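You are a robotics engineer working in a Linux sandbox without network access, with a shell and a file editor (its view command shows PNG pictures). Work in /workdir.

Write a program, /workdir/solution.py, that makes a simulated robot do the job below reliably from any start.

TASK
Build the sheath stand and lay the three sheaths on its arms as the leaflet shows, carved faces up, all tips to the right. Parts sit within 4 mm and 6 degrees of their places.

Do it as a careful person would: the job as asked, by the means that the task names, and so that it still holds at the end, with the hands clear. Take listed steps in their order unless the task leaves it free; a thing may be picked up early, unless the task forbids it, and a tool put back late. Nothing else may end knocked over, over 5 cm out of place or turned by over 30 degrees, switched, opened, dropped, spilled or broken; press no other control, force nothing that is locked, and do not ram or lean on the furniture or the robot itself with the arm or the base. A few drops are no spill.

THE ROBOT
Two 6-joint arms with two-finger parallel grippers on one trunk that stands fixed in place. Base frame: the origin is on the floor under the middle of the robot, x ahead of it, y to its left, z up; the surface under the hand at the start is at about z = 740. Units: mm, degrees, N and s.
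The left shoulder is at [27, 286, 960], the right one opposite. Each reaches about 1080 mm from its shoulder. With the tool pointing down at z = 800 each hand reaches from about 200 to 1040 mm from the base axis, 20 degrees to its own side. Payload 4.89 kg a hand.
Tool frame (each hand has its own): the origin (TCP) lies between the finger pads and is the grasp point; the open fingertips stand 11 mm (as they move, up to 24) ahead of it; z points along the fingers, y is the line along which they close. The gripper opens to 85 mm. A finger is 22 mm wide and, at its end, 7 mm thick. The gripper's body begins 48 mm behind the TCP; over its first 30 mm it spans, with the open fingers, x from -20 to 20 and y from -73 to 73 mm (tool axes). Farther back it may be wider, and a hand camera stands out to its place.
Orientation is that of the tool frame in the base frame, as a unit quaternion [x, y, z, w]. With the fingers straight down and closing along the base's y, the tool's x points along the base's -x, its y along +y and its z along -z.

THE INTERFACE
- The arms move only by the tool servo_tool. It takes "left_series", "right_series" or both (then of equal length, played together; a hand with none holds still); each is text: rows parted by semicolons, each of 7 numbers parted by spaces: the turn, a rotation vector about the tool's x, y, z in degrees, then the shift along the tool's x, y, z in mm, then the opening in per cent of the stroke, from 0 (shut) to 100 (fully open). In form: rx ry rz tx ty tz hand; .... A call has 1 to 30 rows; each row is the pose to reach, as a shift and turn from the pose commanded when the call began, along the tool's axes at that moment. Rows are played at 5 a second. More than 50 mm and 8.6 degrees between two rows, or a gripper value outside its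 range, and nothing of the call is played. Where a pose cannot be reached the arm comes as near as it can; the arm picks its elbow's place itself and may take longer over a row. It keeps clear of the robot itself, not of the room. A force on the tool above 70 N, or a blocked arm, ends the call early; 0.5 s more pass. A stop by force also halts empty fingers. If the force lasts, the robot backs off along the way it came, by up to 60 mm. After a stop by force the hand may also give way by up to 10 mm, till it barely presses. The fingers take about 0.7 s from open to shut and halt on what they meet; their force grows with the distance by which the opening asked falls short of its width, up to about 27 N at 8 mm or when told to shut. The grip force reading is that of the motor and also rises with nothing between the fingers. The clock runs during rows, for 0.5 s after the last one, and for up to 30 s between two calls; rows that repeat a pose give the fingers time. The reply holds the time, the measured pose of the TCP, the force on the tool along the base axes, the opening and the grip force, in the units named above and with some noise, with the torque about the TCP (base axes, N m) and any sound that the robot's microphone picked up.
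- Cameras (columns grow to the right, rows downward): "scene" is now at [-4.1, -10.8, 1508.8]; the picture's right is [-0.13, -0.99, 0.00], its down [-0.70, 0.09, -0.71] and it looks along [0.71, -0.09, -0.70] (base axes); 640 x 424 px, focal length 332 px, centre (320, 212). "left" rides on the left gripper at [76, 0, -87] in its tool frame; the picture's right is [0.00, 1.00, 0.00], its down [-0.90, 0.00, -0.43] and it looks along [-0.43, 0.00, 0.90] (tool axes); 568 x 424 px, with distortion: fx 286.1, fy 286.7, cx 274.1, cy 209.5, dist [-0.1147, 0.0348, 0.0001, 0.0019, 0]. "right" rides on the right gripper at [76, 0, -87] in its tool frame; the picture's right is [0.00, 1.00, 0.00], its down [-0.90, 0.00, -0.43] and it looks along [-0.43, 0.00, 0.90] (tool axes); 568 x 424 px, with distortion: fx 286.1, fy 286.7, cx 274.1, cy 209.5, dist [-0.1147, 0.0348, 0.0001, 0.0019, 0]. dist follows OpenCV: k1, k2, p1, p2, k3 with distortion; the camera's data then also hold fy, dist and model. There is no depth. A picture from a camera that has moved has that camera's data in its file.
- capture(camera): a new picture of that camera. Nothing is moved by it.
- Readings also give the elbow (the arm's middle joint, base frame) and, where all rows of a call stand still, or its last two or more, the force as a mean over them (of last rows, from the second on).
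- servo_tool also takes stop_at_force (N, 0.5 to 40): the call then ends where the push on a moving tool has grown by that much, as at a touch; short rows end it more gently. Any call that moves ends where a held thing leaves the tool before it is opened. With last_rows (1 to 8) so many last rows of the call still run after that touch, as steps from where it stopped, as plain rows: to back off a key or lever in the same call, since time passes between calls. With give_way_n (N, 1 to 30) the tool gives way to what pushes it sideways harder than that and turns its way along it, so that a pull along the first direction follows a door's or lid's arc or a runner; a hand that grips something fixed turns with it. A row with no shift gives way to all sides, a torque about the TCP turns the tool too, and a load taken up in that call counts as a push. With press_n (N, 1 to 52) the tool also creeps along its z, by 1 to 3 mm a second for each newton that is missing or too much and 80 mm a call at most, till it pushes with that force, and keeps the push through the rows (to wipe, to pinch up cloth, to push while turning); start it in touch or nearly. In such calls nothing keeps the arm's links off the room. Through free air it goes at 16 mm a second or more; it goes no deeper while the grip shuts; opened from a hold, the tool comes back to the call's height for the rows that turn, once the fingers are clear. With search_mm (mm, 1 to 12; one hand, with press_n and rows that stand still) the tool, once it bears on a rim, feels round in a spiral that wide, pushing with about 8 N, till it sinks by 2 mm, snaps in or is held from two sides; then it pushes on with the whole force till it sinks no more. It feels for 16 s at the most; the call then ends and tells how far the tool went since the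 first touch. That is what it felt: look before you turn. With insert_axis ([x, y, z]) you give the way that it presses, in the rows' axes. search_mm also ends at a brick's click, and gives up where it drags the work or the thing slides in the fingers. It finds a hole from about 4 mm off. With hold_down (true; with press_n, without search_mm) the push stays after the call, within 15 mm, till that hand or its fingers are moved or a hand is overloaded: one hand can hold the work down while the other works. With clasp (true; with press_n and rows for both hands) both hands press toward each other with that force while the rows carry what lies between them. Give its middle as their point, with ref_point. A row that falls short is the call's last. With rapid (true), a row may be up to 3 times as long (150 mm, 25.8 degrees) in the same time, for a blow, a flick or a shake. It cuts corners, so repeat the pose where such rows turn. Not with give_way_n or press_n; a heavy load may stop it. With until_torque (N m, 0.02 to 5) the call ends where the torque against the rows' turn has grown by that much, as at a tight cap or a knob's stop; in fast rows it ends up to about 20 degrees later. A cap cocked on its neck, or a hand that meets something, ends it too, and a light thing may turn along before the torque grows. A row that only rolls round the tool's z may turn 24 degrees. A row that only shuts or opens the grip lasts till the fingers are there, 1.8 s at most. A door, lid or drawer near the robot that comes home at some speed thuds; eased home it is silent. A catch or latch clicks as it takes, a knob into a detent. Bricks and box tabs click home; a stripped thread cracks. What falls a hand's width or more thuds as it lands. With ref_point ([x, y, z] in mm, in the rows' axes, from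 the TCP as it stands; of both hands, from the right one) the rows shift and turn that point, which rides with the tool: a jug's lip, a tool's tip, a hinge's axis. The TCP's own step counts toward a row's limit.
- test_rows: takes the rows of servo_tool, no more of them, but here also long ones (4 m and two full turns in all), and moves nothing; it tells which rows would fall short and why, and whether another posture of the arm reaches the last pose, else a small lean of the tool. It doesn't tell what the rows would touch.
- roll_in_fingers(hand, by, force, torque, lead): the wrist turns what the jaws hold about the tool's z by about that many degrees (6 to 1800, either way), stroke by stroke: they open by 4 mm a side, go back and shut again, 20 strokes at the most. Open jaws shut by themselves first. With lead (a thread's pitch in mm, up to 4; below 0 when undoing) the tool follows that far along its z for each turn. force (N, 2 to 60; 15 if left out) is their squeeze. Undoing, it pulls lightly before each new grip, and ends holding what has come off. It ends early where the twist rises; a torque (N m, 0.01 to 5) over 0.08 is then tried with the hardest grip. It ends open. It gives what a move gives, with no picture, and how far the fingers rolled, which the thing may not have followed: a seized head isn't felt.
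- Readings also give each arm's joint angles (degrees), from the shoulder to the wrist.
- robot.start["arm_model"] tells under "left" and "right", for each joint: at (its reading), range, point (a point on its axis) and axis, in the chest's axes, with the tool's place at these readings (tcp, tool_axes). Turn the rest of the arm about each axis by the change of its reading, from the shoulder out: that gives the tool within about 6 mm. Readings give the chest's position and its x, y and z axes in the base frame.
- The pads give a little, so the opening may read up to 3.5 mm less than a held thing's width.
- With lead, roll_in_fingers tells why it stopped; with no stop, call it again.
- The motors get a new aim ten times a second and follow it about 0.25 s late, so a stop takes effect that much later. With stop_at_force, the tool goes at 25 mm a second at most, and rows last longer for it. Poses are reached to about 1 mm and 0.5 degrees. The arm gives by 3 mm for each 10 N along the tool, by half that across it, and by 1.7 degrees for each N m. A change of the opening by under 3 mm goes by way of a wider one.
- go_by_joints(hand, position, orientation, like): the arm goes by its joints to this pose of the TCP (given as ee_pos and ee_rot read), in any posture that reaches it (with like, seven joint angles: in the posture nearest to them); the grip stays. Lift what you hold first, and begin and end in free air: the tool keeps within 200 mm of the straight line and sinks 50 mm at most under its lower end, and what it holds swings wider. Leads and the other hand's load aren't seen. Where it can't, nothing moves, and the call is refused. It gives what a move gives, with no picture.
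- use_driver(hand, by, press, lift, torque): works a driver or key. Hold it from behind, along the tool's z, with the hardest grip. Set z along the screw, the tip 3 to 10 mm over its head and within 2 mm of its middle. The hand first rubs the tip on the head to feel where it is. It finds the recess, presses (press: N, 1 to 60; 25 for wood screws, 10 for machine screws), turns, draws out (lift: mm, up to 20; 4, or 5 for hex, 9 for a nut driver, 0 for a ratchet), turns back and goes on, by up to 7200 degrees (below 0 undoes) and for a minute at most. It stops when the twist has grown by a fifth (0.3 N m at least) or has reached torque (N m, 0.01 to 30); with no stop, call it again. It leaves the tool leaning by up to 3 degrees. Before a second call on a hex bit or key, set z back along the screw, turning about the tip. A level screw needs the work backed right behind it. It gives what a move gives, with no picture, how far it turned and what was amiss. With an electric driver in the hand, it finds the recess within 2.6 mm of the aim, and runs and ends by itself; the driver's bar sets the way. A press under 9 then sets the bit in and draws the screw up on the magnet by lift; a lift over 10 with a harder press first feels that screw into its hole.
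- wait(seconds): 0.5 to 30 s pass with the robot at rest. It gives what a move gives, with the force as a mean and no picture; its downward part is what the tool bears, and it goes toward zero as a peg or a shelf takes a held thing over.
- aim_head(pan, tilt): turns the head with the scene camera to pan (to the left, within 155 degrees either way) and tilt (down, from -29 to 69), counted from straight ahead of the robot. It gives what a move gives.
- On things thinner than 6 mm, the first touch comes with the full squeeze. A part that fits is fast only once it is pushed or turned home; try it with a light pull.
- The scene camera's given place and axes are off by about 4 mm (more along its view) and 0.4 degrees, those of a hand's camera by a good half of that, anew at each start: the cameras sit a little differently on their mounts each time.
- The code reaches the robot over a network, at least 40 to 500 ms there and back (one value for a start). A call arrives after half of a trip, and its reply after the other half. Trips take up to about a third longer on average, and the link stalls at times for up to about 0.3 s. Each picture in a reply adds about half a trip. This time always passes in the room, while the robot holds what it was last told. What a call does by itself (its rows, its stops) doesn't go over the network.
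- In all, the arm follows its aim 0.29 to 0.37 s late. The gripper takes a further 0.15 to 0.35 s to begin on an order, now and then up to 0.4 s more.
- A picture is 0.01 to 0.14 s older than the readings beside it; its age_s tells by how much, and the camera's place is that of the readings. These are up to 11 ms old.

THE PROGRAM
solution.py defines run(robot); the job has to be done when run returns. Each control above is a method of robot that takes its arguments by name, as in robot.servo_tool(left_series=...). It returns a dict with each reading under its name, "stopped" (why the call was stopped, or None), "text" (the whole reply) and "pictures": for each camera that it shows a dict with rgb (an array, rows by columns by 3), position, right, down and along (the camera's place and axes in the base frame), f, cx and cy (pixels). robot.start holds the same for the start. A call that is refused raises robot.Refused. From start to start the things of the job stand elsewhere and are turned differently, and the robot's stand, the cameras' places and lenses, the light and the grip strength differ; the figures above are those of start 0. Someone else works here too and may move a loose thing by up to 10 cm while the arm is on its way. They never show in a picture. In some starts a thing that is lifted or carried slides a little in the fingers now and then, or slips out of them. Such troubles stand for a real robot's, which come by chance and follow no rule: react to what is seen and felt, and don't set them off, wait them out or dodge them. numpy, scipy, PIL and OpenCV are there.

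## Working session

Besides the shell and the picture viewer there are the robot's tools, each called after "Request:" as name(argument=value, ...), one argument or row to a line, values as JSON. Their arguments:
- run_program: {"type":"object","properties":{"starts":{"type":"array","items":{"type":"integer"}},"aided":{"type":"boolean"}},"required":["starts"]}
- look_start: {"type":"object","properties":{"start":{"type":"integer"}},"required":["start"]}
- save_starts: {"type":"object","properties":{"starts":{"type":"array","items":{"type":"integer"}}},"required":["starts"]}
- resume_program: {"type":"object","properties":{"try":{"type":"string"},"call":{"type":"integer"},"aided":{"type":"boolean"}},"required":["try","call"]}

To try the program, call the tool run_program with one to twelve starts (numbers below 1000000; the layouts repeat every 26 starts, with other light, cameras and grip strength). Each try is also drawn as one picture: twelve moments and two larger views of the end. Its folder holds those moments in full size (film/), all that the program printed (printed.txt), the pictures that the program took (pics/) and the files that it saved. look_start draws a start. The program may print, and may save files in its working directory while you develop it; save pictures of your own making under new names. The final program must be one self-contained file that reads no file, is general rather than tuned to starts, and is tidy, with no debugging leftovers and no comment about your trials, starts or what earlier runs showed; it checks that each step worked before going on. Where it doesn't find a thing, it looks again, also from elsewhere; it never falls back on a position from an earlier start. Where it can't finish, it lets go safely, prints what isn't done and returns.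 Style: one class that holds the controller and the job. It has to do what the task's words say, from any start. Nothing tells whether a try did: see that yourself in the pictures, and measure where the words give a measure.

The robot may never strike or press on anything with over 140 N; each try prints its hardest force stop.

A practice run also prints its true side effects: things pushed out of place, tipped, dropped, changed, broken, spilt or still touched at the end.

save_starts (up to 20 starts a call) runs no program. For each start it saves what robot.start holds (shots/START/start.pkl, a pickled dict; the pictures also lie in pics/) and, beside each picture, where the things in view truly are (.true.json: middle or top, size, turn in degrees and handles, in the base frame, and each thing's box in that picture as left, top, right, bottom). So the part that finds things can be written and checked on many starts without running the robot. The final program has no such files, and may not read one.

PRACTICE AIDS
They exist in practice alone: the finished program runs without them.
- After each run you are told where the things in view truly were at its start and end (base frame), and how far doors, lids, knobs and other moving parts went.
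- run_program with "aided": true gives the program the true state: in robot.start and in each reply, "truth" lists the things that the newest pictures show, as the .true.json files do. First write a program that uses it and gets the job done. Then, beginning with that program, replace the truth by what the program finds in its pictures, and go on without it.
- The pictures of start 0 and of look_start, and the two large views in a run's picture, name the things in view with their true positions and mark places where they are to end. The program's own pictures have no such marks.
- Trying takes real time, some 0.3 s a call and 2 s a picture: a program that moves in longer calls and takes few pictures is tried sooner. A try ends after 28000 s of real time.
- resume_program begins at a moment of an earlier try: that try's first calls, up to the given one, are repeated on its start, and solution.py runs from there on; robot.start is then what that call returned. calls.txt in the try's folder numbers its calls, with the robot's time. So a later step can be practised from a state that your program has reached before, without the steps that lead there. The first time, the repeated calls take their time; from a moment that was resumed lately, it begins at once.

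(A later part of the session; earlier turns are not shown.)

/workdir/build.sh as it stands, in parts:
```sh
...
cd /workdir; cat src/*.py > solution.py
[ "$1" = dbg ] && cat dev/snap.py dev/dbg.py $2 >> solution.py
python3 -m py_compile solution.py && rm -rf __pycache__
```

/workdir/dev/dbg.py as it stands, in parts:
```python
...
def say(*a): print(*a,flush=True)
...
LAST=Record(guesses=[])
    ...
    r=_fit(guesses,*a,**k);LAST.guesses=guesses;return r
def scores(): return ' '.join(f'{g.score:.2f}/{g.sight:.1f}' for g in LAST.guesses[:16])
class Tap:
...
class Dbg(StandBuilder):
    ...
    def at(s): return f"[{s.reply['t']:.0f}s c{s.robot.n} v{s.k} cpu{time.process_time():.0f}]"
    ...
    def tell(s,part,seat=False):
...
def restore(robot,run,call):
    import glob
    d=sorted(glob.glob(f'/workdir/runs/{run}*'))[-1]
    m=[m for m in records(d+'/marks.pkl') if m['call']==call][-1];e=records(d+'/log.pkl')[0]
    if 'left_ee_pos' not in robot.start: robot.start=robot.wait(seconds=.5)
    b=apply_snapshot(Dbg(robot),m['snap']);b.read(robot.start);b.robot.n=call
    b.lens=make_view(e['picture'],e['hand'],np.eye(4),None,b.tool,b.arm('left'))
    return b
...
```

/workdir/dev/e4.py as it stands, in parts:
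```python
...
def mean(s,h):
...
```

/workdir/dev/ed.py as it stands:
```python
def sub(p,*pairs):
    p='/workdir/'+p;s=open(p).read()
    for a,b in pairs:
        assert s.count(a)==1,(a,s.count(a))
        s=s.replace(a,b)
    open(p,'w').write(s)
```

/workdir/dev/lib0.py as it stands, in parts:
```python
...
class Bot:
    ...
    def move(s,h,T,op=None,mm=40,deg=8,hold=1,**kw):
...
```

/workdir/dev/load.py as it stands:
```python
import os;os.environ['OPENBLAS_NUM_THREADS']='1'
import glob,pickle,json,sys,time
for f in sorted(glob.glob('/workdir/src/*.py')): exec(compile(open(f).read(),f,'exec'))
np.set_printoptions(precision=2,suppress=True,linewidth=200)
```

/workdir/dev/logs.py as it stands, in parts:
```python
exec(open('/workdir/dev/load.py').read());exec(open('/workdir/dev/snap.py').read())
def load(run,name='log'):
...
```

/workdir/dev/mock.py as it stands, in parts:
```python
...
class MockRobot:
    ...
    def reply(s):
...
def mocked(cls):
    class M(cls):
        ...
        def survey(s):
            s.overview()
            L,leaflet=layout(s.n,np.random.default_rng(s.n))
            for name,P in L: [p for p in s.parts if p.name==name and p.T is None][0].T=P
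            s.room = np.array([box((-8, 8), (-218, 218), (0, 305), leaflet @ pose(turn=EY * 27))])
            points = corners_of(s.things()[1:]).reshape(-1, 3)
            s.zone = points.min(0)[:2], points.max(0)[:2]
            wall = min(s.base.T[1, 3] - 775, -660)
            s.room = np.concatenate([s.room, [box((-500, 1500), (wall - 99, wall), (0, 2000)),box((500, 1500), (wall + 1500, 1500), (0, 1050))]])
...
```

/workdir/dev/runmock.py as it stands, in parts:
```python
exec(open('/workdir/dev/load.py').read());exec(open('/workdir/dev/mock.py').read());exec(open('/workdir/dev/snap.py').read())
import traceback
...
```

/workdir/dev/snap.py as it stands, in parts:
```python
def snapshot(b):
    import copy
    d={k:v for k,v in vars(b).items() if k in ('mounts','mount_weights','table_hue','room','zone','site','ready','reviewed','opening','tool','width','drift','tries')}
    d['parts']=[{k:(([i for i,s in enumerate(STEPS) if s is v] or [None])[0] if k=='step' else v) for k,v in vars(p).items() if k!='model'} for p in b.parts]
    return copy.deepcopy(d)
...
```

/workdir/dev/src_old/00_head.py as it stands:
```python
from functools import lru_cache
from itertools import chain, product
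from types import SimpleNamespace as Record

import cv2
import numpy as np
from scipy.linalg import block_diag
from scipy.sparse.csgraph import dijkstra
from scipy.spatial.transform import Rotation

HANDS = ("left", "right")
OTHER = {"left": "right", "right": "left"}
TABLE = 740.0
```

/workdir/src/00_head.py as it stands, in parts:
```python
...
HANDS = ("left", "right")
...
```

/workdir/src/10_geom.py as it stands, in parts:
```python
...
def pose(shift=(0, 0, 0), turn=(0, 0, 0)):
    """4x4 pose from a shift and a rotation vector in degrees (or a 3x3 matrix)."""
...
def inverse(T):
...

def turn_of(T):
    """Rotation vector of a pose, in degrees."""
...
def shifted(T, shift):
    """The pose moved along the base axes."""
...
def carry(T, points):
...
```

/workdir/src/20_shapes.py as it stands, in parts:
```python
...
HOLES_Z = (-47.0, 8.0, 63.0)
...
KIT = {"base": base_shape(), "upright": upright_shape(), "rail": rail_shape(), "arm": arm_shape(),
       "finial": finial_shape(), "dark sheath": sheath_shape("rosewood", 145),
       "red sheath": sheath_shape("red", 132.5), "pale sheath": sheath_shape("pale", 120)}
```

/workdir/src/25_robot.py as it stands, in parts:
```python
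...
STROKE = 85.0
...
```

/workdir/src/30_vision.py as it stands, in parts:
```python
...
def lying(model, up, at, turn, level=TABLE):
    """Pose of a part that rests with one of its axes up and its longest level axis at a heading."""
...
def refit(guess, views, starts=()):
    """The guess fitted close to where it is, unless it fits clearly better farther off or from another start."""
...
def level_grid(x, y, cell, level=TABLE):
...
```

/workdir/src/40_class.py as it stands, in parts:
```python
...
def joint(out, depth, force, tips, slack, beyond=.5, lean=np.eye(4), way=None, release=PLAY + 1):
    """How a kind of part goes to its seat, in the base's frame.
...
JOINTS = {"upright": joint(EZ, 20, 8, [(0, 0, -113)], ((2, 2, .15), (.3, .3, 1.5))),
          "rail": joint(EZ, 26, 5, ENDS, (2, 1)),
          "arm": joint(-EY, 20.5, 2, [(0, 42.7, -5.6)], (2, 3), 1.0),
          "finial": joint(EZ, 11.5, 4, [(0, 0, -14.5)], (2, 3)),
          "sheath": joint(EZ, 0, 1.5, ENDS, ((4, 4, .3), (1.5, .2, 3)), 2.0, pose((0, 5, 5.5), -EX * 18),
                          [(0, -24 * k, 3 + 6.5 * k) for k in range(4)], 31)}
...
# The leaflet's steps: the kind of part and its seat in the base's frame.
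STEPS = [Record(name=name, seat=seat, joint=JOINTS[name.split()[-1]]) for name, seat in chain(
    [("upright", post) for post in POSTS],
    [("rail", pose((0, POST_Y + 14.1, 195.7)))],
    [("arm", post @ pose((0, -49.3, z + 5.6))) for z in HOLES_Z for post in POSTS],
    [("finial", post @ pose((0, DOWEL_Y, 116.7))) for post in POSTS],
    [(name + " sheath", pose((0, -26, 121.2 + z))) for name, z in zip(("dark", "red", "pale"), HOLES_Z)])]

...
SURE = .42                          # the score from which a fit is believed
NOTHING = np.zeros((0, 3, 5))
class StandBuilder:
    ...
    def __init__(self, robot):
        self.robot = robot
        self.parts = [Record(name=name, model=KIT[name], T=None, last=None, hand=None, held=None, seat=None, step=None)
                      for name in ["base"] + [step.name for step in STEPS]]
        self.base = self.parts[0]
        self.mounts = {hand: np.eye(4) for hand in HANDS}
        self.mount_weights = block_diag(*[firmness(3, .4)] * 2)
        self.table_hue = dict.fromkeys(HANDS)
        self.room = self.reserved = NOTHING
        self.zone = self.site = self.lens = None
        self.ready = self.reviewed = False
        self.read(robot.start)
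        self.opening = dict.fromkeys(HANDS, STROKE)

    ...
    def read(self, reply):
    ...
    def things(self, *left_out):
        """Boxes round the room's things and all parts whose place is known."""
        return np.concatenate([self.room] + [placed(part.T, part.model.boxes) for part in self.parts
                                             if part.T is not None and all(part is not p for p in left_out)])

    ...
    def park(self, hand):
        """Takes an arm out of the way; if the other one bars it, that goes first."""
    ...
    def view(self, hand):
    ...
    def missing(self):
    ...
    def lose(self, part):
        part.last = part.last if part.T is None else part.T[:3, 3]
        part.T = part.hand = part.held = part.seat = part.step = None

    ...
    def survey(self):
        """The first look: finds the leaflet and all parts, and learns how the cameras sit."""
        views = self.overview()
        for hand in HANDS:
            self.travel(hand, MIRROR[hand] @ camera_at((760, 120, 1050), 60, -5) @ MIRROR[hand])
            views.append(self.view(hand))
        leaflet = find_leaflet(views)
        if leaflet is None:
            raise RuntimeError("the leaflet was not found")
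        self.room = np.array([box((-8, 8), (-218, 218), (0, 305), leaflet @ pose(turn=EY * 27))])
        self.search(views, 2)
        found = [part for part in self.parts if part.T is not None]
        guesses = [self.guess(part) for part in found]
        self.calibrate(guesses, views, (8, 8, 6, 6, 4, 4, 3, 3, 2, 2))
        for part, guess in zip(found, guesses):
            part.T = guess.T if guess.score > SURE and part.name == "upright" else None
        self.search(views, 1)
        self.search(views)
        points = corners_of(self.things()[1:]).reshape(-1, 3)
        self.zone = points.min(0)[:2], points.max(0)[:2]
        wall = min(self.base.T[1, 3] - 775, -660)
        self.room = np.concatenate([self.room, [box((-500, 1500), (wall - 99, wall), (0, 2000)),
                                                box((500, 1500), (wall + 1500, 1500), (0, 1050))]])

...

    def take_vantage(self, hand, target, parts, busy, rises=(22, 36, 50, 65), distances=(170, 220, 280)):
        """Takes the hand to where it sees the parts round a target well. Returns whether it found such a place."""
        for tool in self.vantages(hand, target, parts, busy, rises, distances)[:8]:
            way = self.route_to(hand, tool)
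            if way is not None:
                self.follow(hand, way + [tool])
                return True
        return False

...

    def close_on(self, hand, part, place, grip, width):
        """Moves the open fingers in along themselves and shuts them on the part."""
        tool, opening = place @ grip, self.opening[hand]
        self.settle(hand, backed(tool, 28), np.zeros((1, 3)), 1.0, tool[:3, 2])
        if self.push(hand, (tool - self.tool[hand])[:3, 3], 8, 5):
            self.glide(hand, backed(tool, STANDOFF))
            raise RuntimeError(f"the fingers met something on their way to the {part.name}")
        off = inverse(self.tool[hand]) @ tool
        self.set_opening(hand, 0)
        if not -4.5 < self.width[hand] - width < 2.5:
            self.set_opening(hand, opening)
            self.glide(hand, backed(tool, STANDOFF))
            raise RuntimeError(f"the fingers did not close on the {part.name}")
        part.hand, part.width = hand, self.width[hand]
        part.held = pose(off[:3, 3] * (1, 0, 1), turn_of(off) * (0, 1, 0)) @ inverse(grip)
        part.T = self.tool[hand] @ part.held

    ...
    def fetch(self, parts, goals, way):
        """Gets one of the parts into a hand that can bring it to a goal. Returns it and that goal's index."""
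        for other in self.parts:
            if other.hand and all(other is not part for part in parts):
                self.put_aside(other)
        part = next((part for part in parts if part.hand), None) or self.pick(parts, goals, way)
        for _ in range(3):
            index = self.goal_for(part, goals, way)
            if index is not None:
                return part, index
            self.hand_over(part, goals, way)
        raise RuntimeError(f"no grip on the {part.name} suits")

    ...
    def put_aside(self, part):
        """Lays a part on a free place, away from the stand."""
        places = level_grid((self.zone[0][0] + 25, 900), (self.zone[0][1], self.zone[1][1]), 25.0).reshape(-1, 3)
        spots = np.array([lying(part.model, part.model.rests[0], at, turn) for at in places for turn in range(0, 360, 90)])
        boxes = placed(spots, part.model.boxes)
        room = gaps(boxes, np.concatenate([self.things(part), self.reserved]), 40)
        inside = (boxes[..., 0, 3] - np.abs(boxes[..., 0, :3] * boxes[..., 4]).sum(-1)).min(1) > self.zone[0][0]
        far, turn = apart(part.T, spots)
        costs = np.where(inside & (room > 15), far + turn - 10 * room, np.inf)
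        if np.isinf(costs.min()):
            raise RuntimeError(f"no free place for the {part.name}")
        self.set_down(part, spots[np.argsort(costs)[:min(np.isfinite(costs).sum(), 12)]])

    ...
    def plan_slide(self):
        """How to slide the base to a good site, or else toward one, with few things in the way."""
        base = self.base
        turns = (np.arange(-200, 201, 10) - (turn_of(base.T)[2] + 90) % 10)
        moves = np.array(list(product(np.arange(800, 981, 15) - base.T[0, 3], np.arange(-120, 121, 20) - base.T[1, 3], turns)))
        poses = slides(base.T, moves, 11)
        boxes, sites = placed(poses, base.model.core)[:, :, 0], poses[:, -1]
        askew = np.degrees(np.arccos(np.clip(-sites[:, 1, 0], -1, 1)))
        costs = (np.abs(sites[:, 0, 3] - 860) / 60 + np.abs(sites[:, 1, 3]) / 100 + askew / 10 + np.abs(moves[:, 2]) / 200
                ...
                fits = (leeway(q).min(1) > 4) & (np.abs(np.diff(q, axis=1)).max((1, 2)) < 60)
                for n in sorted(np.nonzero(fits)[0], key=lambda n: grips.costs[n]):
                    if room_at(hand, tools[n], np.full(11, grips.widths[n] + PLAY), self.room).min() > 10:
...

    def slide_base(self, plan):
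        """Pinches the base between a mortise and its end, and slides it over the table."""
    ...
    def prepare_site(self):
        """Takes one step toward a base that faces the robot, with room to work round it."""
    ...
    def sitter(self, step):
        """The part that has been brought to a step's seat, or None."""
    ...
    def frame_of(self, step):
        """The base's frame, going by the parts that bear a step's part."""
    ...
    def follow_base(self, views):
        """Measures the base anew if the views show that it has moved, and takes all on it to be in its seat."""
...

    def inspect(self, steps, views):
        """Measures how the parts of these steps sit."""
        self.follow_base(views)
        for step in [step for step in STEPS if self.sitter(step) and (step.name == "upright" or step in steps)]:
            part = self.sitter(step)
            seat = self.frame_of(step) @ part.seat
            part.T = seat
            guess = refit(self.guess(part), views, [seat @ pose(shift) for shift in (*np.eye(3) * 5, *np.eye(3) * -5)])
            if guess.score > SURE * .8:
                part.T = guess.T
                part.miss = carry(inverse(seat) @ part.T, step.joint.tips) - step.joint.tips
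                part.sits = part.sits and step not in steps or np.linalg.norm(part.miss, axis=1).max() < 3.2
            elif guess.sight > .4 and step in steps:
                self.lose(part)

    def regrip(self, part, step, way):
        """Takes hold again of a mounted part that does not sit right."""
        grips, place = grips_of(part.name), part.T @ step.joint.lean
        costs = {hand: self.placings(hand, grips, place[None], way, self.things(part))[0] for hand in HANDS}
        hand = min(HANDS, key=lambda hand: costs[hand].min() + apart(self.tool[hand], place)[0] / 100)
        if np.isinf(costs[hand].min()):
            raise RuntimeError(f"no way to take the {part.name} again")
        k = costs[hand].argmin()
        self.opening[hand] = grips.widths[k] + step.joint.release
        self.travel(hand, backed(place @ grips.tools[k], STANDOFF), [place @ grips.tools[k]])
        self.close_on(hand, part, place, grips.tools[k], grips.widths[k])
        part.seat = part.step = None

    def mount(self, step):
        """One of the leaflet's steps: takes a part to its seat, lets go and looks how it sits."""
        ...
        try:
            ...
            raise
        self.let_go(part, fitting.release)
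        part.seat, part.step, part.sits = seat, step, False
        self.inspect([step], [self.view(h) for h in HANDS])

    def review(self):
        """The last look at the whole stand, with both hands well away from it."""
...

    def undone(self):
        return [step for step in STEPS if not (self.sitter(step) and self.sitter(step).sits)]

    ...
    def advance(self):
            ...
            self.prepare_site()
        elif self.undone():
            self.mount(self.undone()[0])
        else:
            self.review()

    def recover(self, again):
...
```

```bash
cd /workdir && cat >> dev/ed.py <<'EOF'
def swap(path,a,b,new):
    s=open('/workdir/'+path).read();i=s.index(a);j=s.index(b,i);open('/workdir/'+path,'w').write(s[:i]+new+s[j:])
C='src/40_class.py'
EOF
cat > /tmp/p.py <<'EOF'
exec(open('/workdir/dev/ed.py').read())
sub(C,('STEPS = [Record(name=name, seat=seat, joint=JOINTS[name.split()[-1]]) for name, seat in chain(','STEPS = [Record(number=k, name=name, seat=seat, joint=JOINTS[name.split()[-1]]) for k, (name, seat) in enumerate(chain('),
('zip(("dark", "red", "pale"), HOLES_Z)])]','zip(("dark", "red", "pale"), HOLES_Z)]))]'),
('''        self.parts = [Record(name=name, model=KIT[name], T=None, last=None, hand=None, held=None, seat=None, step=None)
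                      for name in ["base"] + [step.name for step in STEPS]]''',
'''        self.parts = [Record(number=k, name=name, model=KIT[name], T=None, last=None, hand=None, seat=None, step=None)
                      for k, name in enumerate(["base"] + [step.name for step in STEPS])]'''),
("and all(part is not p for p in left_out)])","and part not in left_out])"),
("part.T = part.hand = part.held = part.seat = part.step = None","part.T = part.hand = part.seat = part.step = None"),
("if other.hand and all(other is not part for part in parts):","if other.hand and other not in parts:"),
)
swap(C,'    def inspect(','    def regrip(','''    def inspect(self, steps, views):
        """Measures how the parts of these steps sit. One that is not seen twice running counts as missing."""
        self.follow_base(views)
        for step in filter(self.sitter, STEPS[:2] + [step for step in steps if step.name != "upright"]):
            part = self.sitter(step)
            part.T = seat = self.frame_of(step) @ part.seat
            guess = refit(self.guess(part), views, [seat @ pose(axis * mm) for axis in np.eye(3) for mm in (-5, 5)])
            seen = guess.score > SURE * .8
            part.T = guess.T if seen else seat
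            part.miss = carry(inverse(seat) @ part.T, step.joint.tips) - step.joint.tips
            if step in steps and (seen or guess.sight > .4):
                if not seen and not part.sits:
                    self.lose(part)
                part.sits = seen and np.linalg.norm(part.miss, axis=1).max() < 3.2

    def look_over(self, steps):
        """Inspects mounted parts from where both hands see them well."""
        parts = [self.sitter(step) for step in steps]
        target = np.mean([part.T[:3, 3] for part in parts], axis=0)
        for hand in HANDS:
            self.opening[hand] = STROKE
            self.park(hand)
        for hand in HANDS:
            self.take_vantage(hand, target, parts[-2:], NOTHING, (20, 35, 50), (200, 250) if len(parts) < 3 else (290, 330))
        self.inspect(steps, [self.view(hand) for hand in HANDS])

''')
swap(C,'    def review(','    def undone(','')
sub(C,("part.seat, part.step, part.sits = seat, step, False","part.seat, part.step, part.sits = seat, step, True"),
('''        elif self.undone():
            self.mount(self.undone()[0])
        else:
            self.review()
''','''        elif not self.undone():
            self.look_over(STEPS)
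            self.reviewed = not self.undone()
        else:
            step = self.undone()[0]
            if self.sitter(step):
                self.look_over([step])
            if step in self.undone() and not self.missing():
                self.mount(step)
'''))
sub('dev/snap.py',("'zone','site',","'zone','site','reserved',"))
sub('dev/mock.py',("        def take_vantage","""        def slide_base(s,plan):
            super().slide_base(plan);s.notes.append(f'(slid {s.base.T[0,3]:.0f},{s.base.T[1,3]:.0f},{turn_of(s.base.T)[2]:.0f} by {plan.move[2]:.0f} tilt {np.degrees(np.arccos(-plan.grip[2,2])):.0f})')
        def take_vantage"""))
sub('dev/dbg.py',("    def close_on(","""    def slide_base(s,plan):
        say('SLIDE',plan.move,plan.hand,s.at());super().slide_base(plan)
        if s.base.T is not None: say('   slid to',s.base.T[:3,3],turn_of(s.base.T),'wanted',plan.poses[-1][:3,3],turn_of(plan.poses[-1]),scores());s.tell(s.base)
    def rock_in(s,part,step,aim):
        super().rock_in(part,step,aim);D=inverse(s.frame_of(step)@step.seat)@part.T;say('     rocked',D[:3,3],s.reply['stopped'] and 'STOP')
    def close_on("""),
("def scores(): return ' '.join(f'{g.score:.2f}/{g.sight:.1f}' for g in LAST.guesses[:16])","def scores(): return ' '.join([f'{g.score:.2f}/{g.sight:.1f}' for g in LAST.guesses if g.sight>.3][:6])"))
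EOF
python3 /tmp/p.py; cat > dev/t.py <<'EOF'
exec(open('/workdir/dev/load.py').read());exec(open('/workdir/dev/mock.py').read())
for n in map(int,sys.argv[1:]):
    r=MockRobot(n);b=mocked(StandBuilder)(r,n);b.survey();t=time.process_time();y=turn_of(b.base.T)[2];p=b.base.T[:2,3]
    try:
        for k in range(16):
            if not b.ready: b.prepare_site()
    except RuntimeError as e: print(e)
    print(n,p,round(y),b.ready,round(time.process_time()-t),''.join(b.notes),flush=True)
EOF
(python3 dev/t.py 0 1 3 6 7 8 9 10  >/tmp/m0.txt 2>&1 & python3 dev/t.py 11 12 13 16 18 20 21 22 > /tmp/m1.txt 2>&1; wait); cat /tmp/m0.txt /tmp/m1.txt
```

```text
0 [908. -77.] -174 True 18  arm:r(down 698,-485) arm:r(down 723,-535) bas:r(slid 890,-120,-100 by 74 tilt 0)
1 [988. -81.] -71 True 9  arm:r(down 748,-465) bas:l(slid 920,-100,-80 by -9 tilt 40)
3 [948.  76.] -99 True 9  fin:l(down 686,200) bas:l(slid 905,60,-90 by 9 tilt 40)
6 [1006.  106.] 84 True 19  arm:l(down 716,216) red:r-12(down 666,-309) bas:l(slid 875,-40,-30 by -114 tilt 40) arm:l(down 691,416) bas:l(slid 890,0,-90 by -60 tilt 10)
7 [893.  19.] 171 True 9  arm:l(down 646,38) bas:l(slid 875,60,-90 by 99 tilt 20)
8 [897. 120.] -2 True 9  arm:r(down 675,-234) bas:l(slid 905,60,-80 by -78 tilt 0)
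no free place for the red sheath
9 [919.  -8.] 119 False 13  arm:r(down 667,-386) arm:r(down 667,-436)
10 [911.  94.] 55 True 7  arm:r(down 705,-314) bas:l(slid 875,80,-80 by -135 tilt 0)
11 [891.  20.] -41 True 6  bas:l(slid 875,20,-90 by -49 tilt 10)
12 [930.  26.] 104 True 15  upr:r(down 756,-547) arm:l(down 631,478) arm:r(down 631,-197) bas:l(slid 830,100,-90 by 166 tilt 0)
13 [896. -19.] -104 True 1 
16 [940.  48.] 83 True 22  arm:l(down 699,503) arm:l(down 649,228) arm:l(down 624,-22) arm:r(down 624,-322) fin:r(down 899,-272) bas:l(slid 800,20,-80 by -163 tilt 20)
18 [916.  39.] -83 True 0 
20 [951.  98.] -76 True 10  arm:l(down 707,78) bas:l(slid 920,100,-80 by -4 tilt 20)
21 [909.  68.] 58 True 11  arm:r(down 710,-362) red:r-12(down 760,-512) bas:l(slid 860,-20,-90 by -148 tilt 0)
22 [894.  -1.] 155 True 4  bas:l(slid 890,-20,-90 by 115 tilt 40)
```

```bash
cd /workdir && cat > /tmp/p.py <<'EOF'
exec(open('/workdir/dev/ed.py').read())
sub(C,('''        places = level_grid((self.zone[0][0] + 25, 900), (self.zone[0][1], self.zone[1][1]), 25.0).reshape(-1, 3)
        spots = np.array([lying(part.model, part.model.rests[0], at, turn) for at in places for turn in range(0, 360, 90)])
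''','''        places = level_grid((self.zone[0][0] + 25, 960), (self.zone[0][1], self.zone[1][1]), 25.0).reshape(-1, 3)
        spots = np.concatenate([shifted(np.tile(lying(part.model, part.model.rests[0], (0, 0), turn), (len(places), 1, 1)),
                                        places * (1, 1, 0)) for turn in range(0, 360, 30)])
'''),
("self.zone = points.min(0)[:2], points.max(0)[:2]","self.zone = np.minimum(points.min(0)[:2], (620, -480)), np.maximum(points.max(0)[:2], (0, 480))"),
("key=lambda n: grips.costs[n]):","key=lambda n: grips.costs[n] + 20 * grips.tools[n, 2, 2]):"),
("costs = np.where(inside & (room > 15), far + turn - 10 * room, np.inf)","costs = np.where(inside & (room > 15), far + turn - 10 * room + np.maximum(spots[:, 0, 3] - 850, 0) * 3, np.inf)"))
sub('dev/mock.py',("s.zone = points.min(0)[:2], points.max(0)[:2]","s.zone = np.minimum(points.min(0)[:2], (620, -480)), np.maximum(points.max(0)[:2], (0, 480))"))
EOF
python3 /tmp/p.py; (python3 dev/runmock.py 6 0 >/tmp/m0.txt 2>&1 & python3 dev/runmock.py 9 12 > /tmp/m1.txt 2>&1; wait); cat /tmp/m0.txt /tmp/m1.txt
```

```text
== 6: sim 621 calls 267 pics 129 cpu 91  arm:r(down 695,-205) red:r-12(down 770,-480) bas:l(slid 875,-40,-30 by -114 tilt 30) arm:l(down 720,220) bas:l(slid 890,0,-90 by -60 tilt 10) upr:l upr:l>r rai:l>r arm:l arm:r arm:l arm:r arm:l arm:r fin:l fin:l dar:r-22>l40 red:r-23>l30 pal:r-22>l30
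== 0: sim 616 calls 258 pics 126 cpu 94  arm:r(down 648,-260) arm:r(down 723,-485) bas:r(slid 890,-120,-100 by 74 tilt 0) upr:l>r upr:l>r rai:l>r arm:r arm:r arm:r arm:r arm:r arm:r fin:r fin:r dar:r-22>l40 red:r9>l-40 pal:r-23>l30
== 9: sim 628 calls 263 pics 127 cpu 120  arm:r(down 667,-405) arm:r(down 667,-130) red:l-16(down 942,470) bas:r(slid 860,-100,-100 by 141 tilt 10) upr:l upr:l>r rai:l>r arm:r arm:r arm:l arm:r arm:l arm:r fin:l fin:l dar:r-24>l30 red:l-22>r30 pal:r-33>l30
== 12: sim 595 calls 251 pics 125 cpu 111  upr:l(down 906,478) arm:l(down 606,228) arm:r(down 631,-147) bas:l(slid 830,100,-90 by 166 tilt 0) upr:l upr:l>r rai:l arm:l arm:l arm:l arm:l arm:l arm:r fin:l fin:l dar:r-23>l30 red:r-22>l40 pal:r-23>l30
```

```bash
cd /workdir && cat build.sh && wc -l src/*.py && ls runs
```

```text
#!/bin/sh
# ./build.sh            final file;  ./build.sh dbg [extra.py]   with logging
cd /workdir; cat src/*.py > solution.py
[ "$1" = dbg ] && cat dev/snap.py dev/dbg.py $2 >> solution.py
python3 -m py_compile solution.py && rm -rf __pycache__
   14 src/00_head.py
  135 src/10_geom.py
  148 src/20_shapes.py
   88 src/25_robot.py
  322 src/30_vision.py
  172 src/35_grips.py
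  785 src/40_class.py
 1664 total
003_start1
004_start2
005_start2
006_start23
007_start0
007_start1
007_start10
007_start12
007_start25
007_start6
008_start2
009_start2
010_start2
011_start2
012_start2
013_start2
014_start2
015_start2
```

```bash
cd /workdir && cat src/00_head.py src/10_geom.py src/20_shapes.py
```

```text
from contextlib import suppress
from functools import lru_cache
from itertools import chain, islice, product
from types import SimpleNamespace as Record

import cv2
import numpy as np
from scipy.linalg import block_diag
from scipy.sparse.csgraph import dijkstra
from scipy.spatial.transform import Rotation

HANDS = ("left", "right")
OTHER = {"left": "right", "right": "left"}
TABLE = 740.0


# ---------------------------------------------------------------- poses and boxes

EX, EY, EZ = np.eye(3)


def unit(v):
    v = np.asarray(v, float)
    return v / np.maximum(np.linalg.norm(v, axis=-1, keepdims=True), 1e-9)


def pose(shift=(0, 0, 0), turn=(0, 0, 0)):
    """4x4 pose from a shift and a rotation vector in degrees (or a 3x3 matrix)."""
    T = np.eye(4)
    turn = np.asarray(turn, float)
    T[:3, :3] = turn if turn.ndim == 2 else cv2.Rodrigues(np.radians(turn))[0]
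    T[:3, 3] = shift
    return T


def inverse(T):
    return np.linalg.inv(T)


def turn_of(T):
    """Rotation vector of a pose, in degrees."""
    return Rotation.from_matrix(T[..., :3, :3]).as_rotvec(degrees=True)


def apart(A, B):
    """Distance and angle between two poses."""
    D = inverse(A) @ B
    return np.linalg.norm(D[..., :3, 3], axis=-1), np.linalg.norm(turn_of(D), axis=-1)


def shifted(T, shift):
    """The pose moved along the base axes."""
    T = T.copy()
    T[..., :3, 3] += shift
    return T


def between(A, B, share):
    """The pose that lies the given share of the way from A to B."""
    R = A[:3, :3] @ pose(turn=turn_of(inverse(A) @ B) * share)[:3, :3]
    return pose(A[:3, 3] + (B[:3, 3] - A[:3, 3]) * share, R)


def facing(z, y, at=(0, 0, 0)):
    """Pose with the given z axis and a y axis as near as can be to the given one."""
    z = unit(z)
    y = unit(y - z * np.dot(y, z))
    return pose(at, np.column_stack([np.cross(y, z), y, z]))


def heading(degrees):
    return np.array([np.cos(np.radians(degrees)), np.sin(np.radians(degrees)), 0.0])


def carry(T, points):
    return points @ T[:3, :3].T + T[:3, 3]


def box(x, y, z, T=np.eye(4)):
    """A box from its ranges, as a 3x5 array: axes, middle, half sizes."""
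    span = np.array([x, y, z], float)
    return np.column_stack([T[:3, :3], carry(T, span.mean(1)), np.abs(span[:, 1] - span[:, 0]) / 2])


def bar(a, b, half_x, half_thick):
    """A box from a to b, which lie in a plane of constant x."""
    a, b = np.asarray(a, float), np.asarray(b, float)
    T = facing(b - a, np.cross(b - a, EX), a)
    return box((-half_x, half_x), (-half_thick, half_thick), (0, np.linalg.norm(b - a)), T)


def drum(radius, z, T=np.eye(4)):
    """Three boxes that together are close to a cylinder about z."""
    return [box((-radius, radius), (-.55 * radius, .55 * radius), z, T @ pose(turn=EZ * a))
            for a in (0, 60, 120)]


def placed(T, boxes):
    """Boxes (k, 3, 5) carried by one pose, or by each of several: (..., k, 3, 5)."""
    out = T[..., None, :3, :3] @ boxes
    out[..., 3] += T[..., None, :3, 3]
    out[..., 4] = boxes[..., 4]
    return out


def corners_of(boxes):
    signs = np.array(list(product((-1, 1), repeat=3)))
    return boxes[:, None, :, 3] + (signs * boxes[:, None, :, 4]) @ boxes[:, :, :3].transpose(0, 2, 1)


def separation(a, b):
    """Gap between the boxes of each pair along their best separating axis; below 0 if they overlap."""
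    ax, bx = a[:, :, :3].transpose(0, 2, 1), b[:, :, :3].transpose(0, 2, 1)
    crossed = np.cross(ax[:, :, None], bx[:, None]).reshape(-1, 9, 3)
    length = np.linalg.norm(crossed, axis=2, keepdims=True)
    axes = np.concatenate([ax, bx, np.where(length > 1e-3, crossed / (length + 1e-12), ax[:, :1])], 1)
    extent = np.abs(axes @ a[:, :, :3]) @ a[:, :, 4:] + np.abs(axes @ b[:, :, :3]) @ b[:, :, 4:]
    return (np.abs(axes @ (a[:, :, 3:4] - b[:, :, 3:4])) - extent)[..., 0].max(1)


def gaps(movers, fixed, limit=30.0):
    """Least gap, up to the limit, between each set of boxes (n, k, 3, 5) and the fixed boxes."""
    result = np.full(len(movers), float(limit))
    if not len(fixed) or not len(movers):
        return result
    flat = movers.reshape(-1, 3, 5)
    extents = [(np.abs(b[:, :, :3]) @ b[:, :, 4:])[..., 0] for b in (flat, fixed)]
    near = np.ones((len(flat), len(fixed)), bool)
    for k in range(3):
        near &= (np.abs(flat[:, k, 3, None] - fixed[:, k, 3])
                 < extents[0][:, k, None] + extents[1][:, k] + limit)
    i, j = np.nonzero(near)
    for s in range(0, len(i), 20000):
        ii, jj = i[s:s + 20000], j[s:s + 20000]
        np.minimum.at(result, ii // movers.shape[1], separation(flat[ii], fixed[jj]))
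    return result


def hidden(points, eye, boxes, grow=0.0):
    """Which points have a box between themselves and the eye."""
    if not len(boxes) or not len(points):
        return np.zeros(len(points), bool)
    axes, half = boxes[:, :, :3], np.maximum(boxes[:, None, :, 4] + grow, 0.1)
    start = (eye - boxes[:, None, :, 3]) @ axes
    ray = (points - eye) @ axes
    ray = np.where(np.abs(ray) < 1e-9, 1e-9, ray)
    one, two = (-half - start) / ray, (half - start) / ray
    enter, leave = np.minimum(one, two).max(2), np.maximum(one, two).min(2)
    return ((enter < leave) & (enter < 1) & (enter > 0)).any(0)


# ---------------------------------------------------------------- the kit

SMOOTH, RIDGE, GROOVE = 0, 1, 2
POST_X, POST_Y = 75.0, 28.0         # the mortises on the base: x to the right, y to the back
DOWEL_Y = -12.0                     # on an upright, from its middle
HOLES_Z = (-47.0, 8.0, 63.0)
ROUNDING = .28                      # how far a square edge is eased off on each face


def loft(rings, crease=50.0):
    """Edges of a solid made of polygons stacked along their normal: (from, to, normal, normal, kind)."""
    rings = np.asarray(rings, float)
    axis = unit(rings[-1].mean(0) - rings[0].mean(0))
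    if np.cross(rings[0], np.roll(rings[0], -1, 0)).sum(0) @ axis < 0:
        rings = rings[:, ::-1]
    ahead = np.roll(rings, -1, 1)
    sides = unit(np.cross(ahead[1:] - rings[:-1], rings[1:] - ahead[:-1]))
    cap = np.broadcast_to(axis, sides[:1].shape)
    faces = np.concatenate([-cap, sides, cap])
    found = []
    for a, b, n, m in chain(
            zip(*(v.reshape(-1, 3) for v in (rings, ahead, faces[:-1], faces[1:]))),
            zip(*(v.reshape(-1, 3) for v in (rings[:-1], rings[1:], sides, np.roll(sides, 1, 1))))):
        sharp = n @ m < np.cos(np.radians(crease))
        found.append((a, b, n, m, SMOOTH if not sharp else RIDGE if np.cross(n, m) @ (b - a) < 0 else GROOVE))
    return found


def prism(outline, axis, half):
    """Edges of a polygon, given in the other two axes, drawn out along an axis."""
    return loft([np.insert(np.array(outline, float), axis, side, axis=1) for side in (-half, half)], 25)


def lathe(profile, at=(0, 0, 0), sides=16):
    """Edges of a round solid about z, from (radius, z) pairs."""
    return loft([[heading(360 * k / sides) * r + EZ * z + at for k in range(sides)] for r, z in profile], 70)


def rim(middle, u, v):
    """Edges round a rectangular hole with half sides u and v, in a face that looks along u x v."""
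    middle, u, v = (np.asarray(w, float) for w in (middle, u, v))
    corners = [middle + u + v, middle - u + v, middle - u - v, middle + u - v]
    normal = unit(np.cross(u, v))
    return [(corners[k - 1], corners[k], normal, normal, RIDGE) for k in range(4)]


def shape(stuff, edges, boxes, step, rests, pinches, core=None, balance=(0, 0, 0), folds=1):
    """A part's model.

    rests: the part's axes that can point up when it lies on the table.
    pinches: (closing axis, width, points between the fingers).
    core: boxes inside the part, where its boxes stand out beyond its edges.
    folds: in how many ways it can be turned about its z and stay the same.
    """
    rows = []
    for a, b, n, m, sharpness in edges:
        length = np.linalg.norm(b - a)
        count = max(1, int(round(length / step)))
        start = a - (n + m) * ROUNDING * (sharpness == RIDGE and abs(n @ m) < .5)
        rows += [[*(start + (b - a) * (k + .5) / count), *unit(b - a), *n, *m, sharpness, length / count / step]
                 for k in range(count)]
    rows, boxes = np.array(rows), np.array(boxes)
    corners = corners_of(boxes).reshape(-1, 3)
    return Record(stuff=stuff, points=rows[:, :3], along=rows[:, 3:6], normals=(rows[:, 6:9], rows[:, 9:12]),
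                  sharpness=rows[:, 12], share=np.minimum(rows[:, 13], 1), boxes=boxes, corners=corners,
                  core=boxes if core is None else np.array(core), half=np.abs(corners).max(0),
                  rests=rests, pinches=pinches, balance=np.array(balance, float),
                  twins=np.array([pose(turn=EZ * 360 * k / folds) for k in range(folds)]))


def base_shape():
    edges = prism([(-125, -70), (125, -70), (125, 70), (-125, 70)], 2, 14)
    for x in (-POST_X, POST_X):
        edges += rim((x, POST_Y, 14), EX * 10.4, EY * 20.4)
    boxes = [box((-125, 125), (-70, 7.6), (-14, 14)), box((-125, 125), (48.4, 70), (-14, 14)),
             box((-125, 125), (7.6, 48.4), (-14, -6))]
    boxes += [box(x, (7.6, 48.4), (-6, 14)) for x in ((-125, -85.4), (-64.6, 64.6), (85.4, 125))]
    points = [(x, POST_Y, z) for x in (-105.2, 105.2) for z in (10, 12.5)]
    return shape("oak", edges, boxes, 5, [EZ], [(EX, 39.6, points)], core=[box((-125, 125), (-70, 70), (-14, 14))],
                 balance=(0, POST_Y, 0))


def upright_shape():
    edges = prism([(-20, -112), (20, -112), (20, -93), (27, -93), (27, 101.6), (20.4, 101.6), (20.4, 88.6),
                   (7.8, 88.6), (7.8, 101.6), (-27, 101.6), (-27, -93), (-20, -93)], 0, 10)
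    edges += lathe([(4, 101.6), (4, 111), (2.5, 113)], EY * DOWEL_Y, 12)
    for z in HOLES_Z:
        edges += rim((0, -27, z), EX * 5.3, EZ * 6.5)
    boxes = [box((-10, 10), (-20, 20), (-113, -93)), box((-10, 10), (-27, 27), (-93, 88.6)),
             box((-10, 10), (-27, 7.6), (88.6, 101.6)), box((-10, 10), (20.4, 27), (88.6, 101.6)),
             box((-3, 3), (DOWEL_Y - 3, DOWEL_Y + 3), (101.6, 113))]
    points = [(0, 0, z) for z in range(-60, 61, 15)]
    return shape("oak", edges, boxes, 3, [EX, -EX, EY, -EY], [(EY, 54, points), (EX, 20, points)])


def rail_shape():
    side = [(110, 13), (110, -13), (85.7, -13), (85.7, 0), (64.3, 0), (64.3, -13)]
    edges = prism(side + [(-x, z) for x, z in side[::-1]], 1, 6)
    boxes = [box((-110, 110), (-6, 6), (0, 13))]
    boxes += [box(x, (-6, 6), (-13, 0)) for x in ((-110, -85.7), (-64.3, 64.3), (85.7, 110))]
    points = [(x, 0, 0) for x in range(-45, 46, 15)]
    return shape("oak", edges, boxes, 3, [EZ, -EZ, EY], [(EY, 12, points), (EZ, 26, points)], folds=2)


def arm_shape():
    edges = prism([(42.7, -11.5), (42.7, .3), (-32.3, .3), (-37.2, 11.2), (-42.7, 11.2), (-42.7, -5),
                   (-36.3, -11.5)], 0, 5)
    boxes = [box((-5, 5), (-36.3, 42.7), (-11.5, .3)), box((-5, 5), (-42.7, -36.3), (-5, 11.2))]
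    points = [(0, y, -5.6) for y in (-20, -10, 0, 15, 30)]
    return shape("rosewood", edges, boxes, 2, [EZ, EX, -EX], [(EX, 10, points), (EZ, 12, points)],
                 balance=(0, -3, -5))


def finial_shape():
    edges = lathe([(11, -14.5), (10.9, -6.6), (8.5, -1.5), (10.8, 3.6), (10.7, 7.4), (7.4, 12), (1, 14.5)],
                  sides=24)
    return shape("brass", edges, drum(11, (-14.5, 14)), 2, [EZ, EX], [(EY, 22, [(0, 0, 0)])],
                 core=[box((-5, 5), (-5, 5), (-14, 12))], folds=12)


def sheath_shape(stuff, half):
    """A sheath with its tip toward +x and its carved face toward +z."""
    sections = np.array([(-half, 21.7, 9.7), (half - 34.5, 14.5, 9.3), (half - 17, 10.8, 9), (half, 3.4, 4.7)])

    def breadth(x):
        return np.interp(x, sections[:, 0], sections[:, 1])

    rings = [[(x, sy * (w - c * (1 - np.cos(a))), sz * (t - c * (1 - np.sin(a))))
              for sy, sz in ((1, 1), (-1, 1), (-1, -1), (1, -1)) for a in np.radians([0, 45, 90][::sy * sz])]
             for x, w, t in sections for c in [min(3.5, w / 4)]]
    edges = loft(rings, 60)
    for share, side, out in product((.069, .33, .582, .881), (-5, 5), (1, -1)):
        x = half * (2 * share - 1) + side
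        edges += [(*np.array([(x, s * (breadth(x) - 4), 9.8 * out) for s in (-1, 1)]), EZ * out, EZ * out, RIDGE),
                  (*np.array([(x, (breadth(x) + .2) * out, z) for z in (-6, 6)]), EY * out, EY * out, RIDGE)]
    cuts = np.r_[np.linspace(-half, half - 34.5, 6), half - 17, half]
    boxes = [box(x, (-breadth(np.mean(x)), breadth(np.mean(x))), (-10, 10)) for x in zip(cuts, cuts[1:])]
    pinches = [(EY, 2 * breadth(x - 8), [(x, 0, 0)]) for x in range(-42, 19, 10)]
    pinches += [(EZ, 19, [(x, 0, 0) for x in range(-50, 51, 10)])]
    return shape(stuff, edges, boxes, 4, [EZ, -EZ], pinches, core=[box((-half, half - 30), (-12, 12), (-7, 7))],
                 balance=(-12, 0, 0))


KIT = {"base": base_shape(), "upright": upright_shape(), "rail": rail_shape(), "arm": arm_shape(),
       "finial": finial_shape(), "dark sheath": sheath_shape("rosewood", 145),
       "red sheath": sheath_shape("red", 132.5), "pale sheath": sheath_shape("pale", 120)}
```

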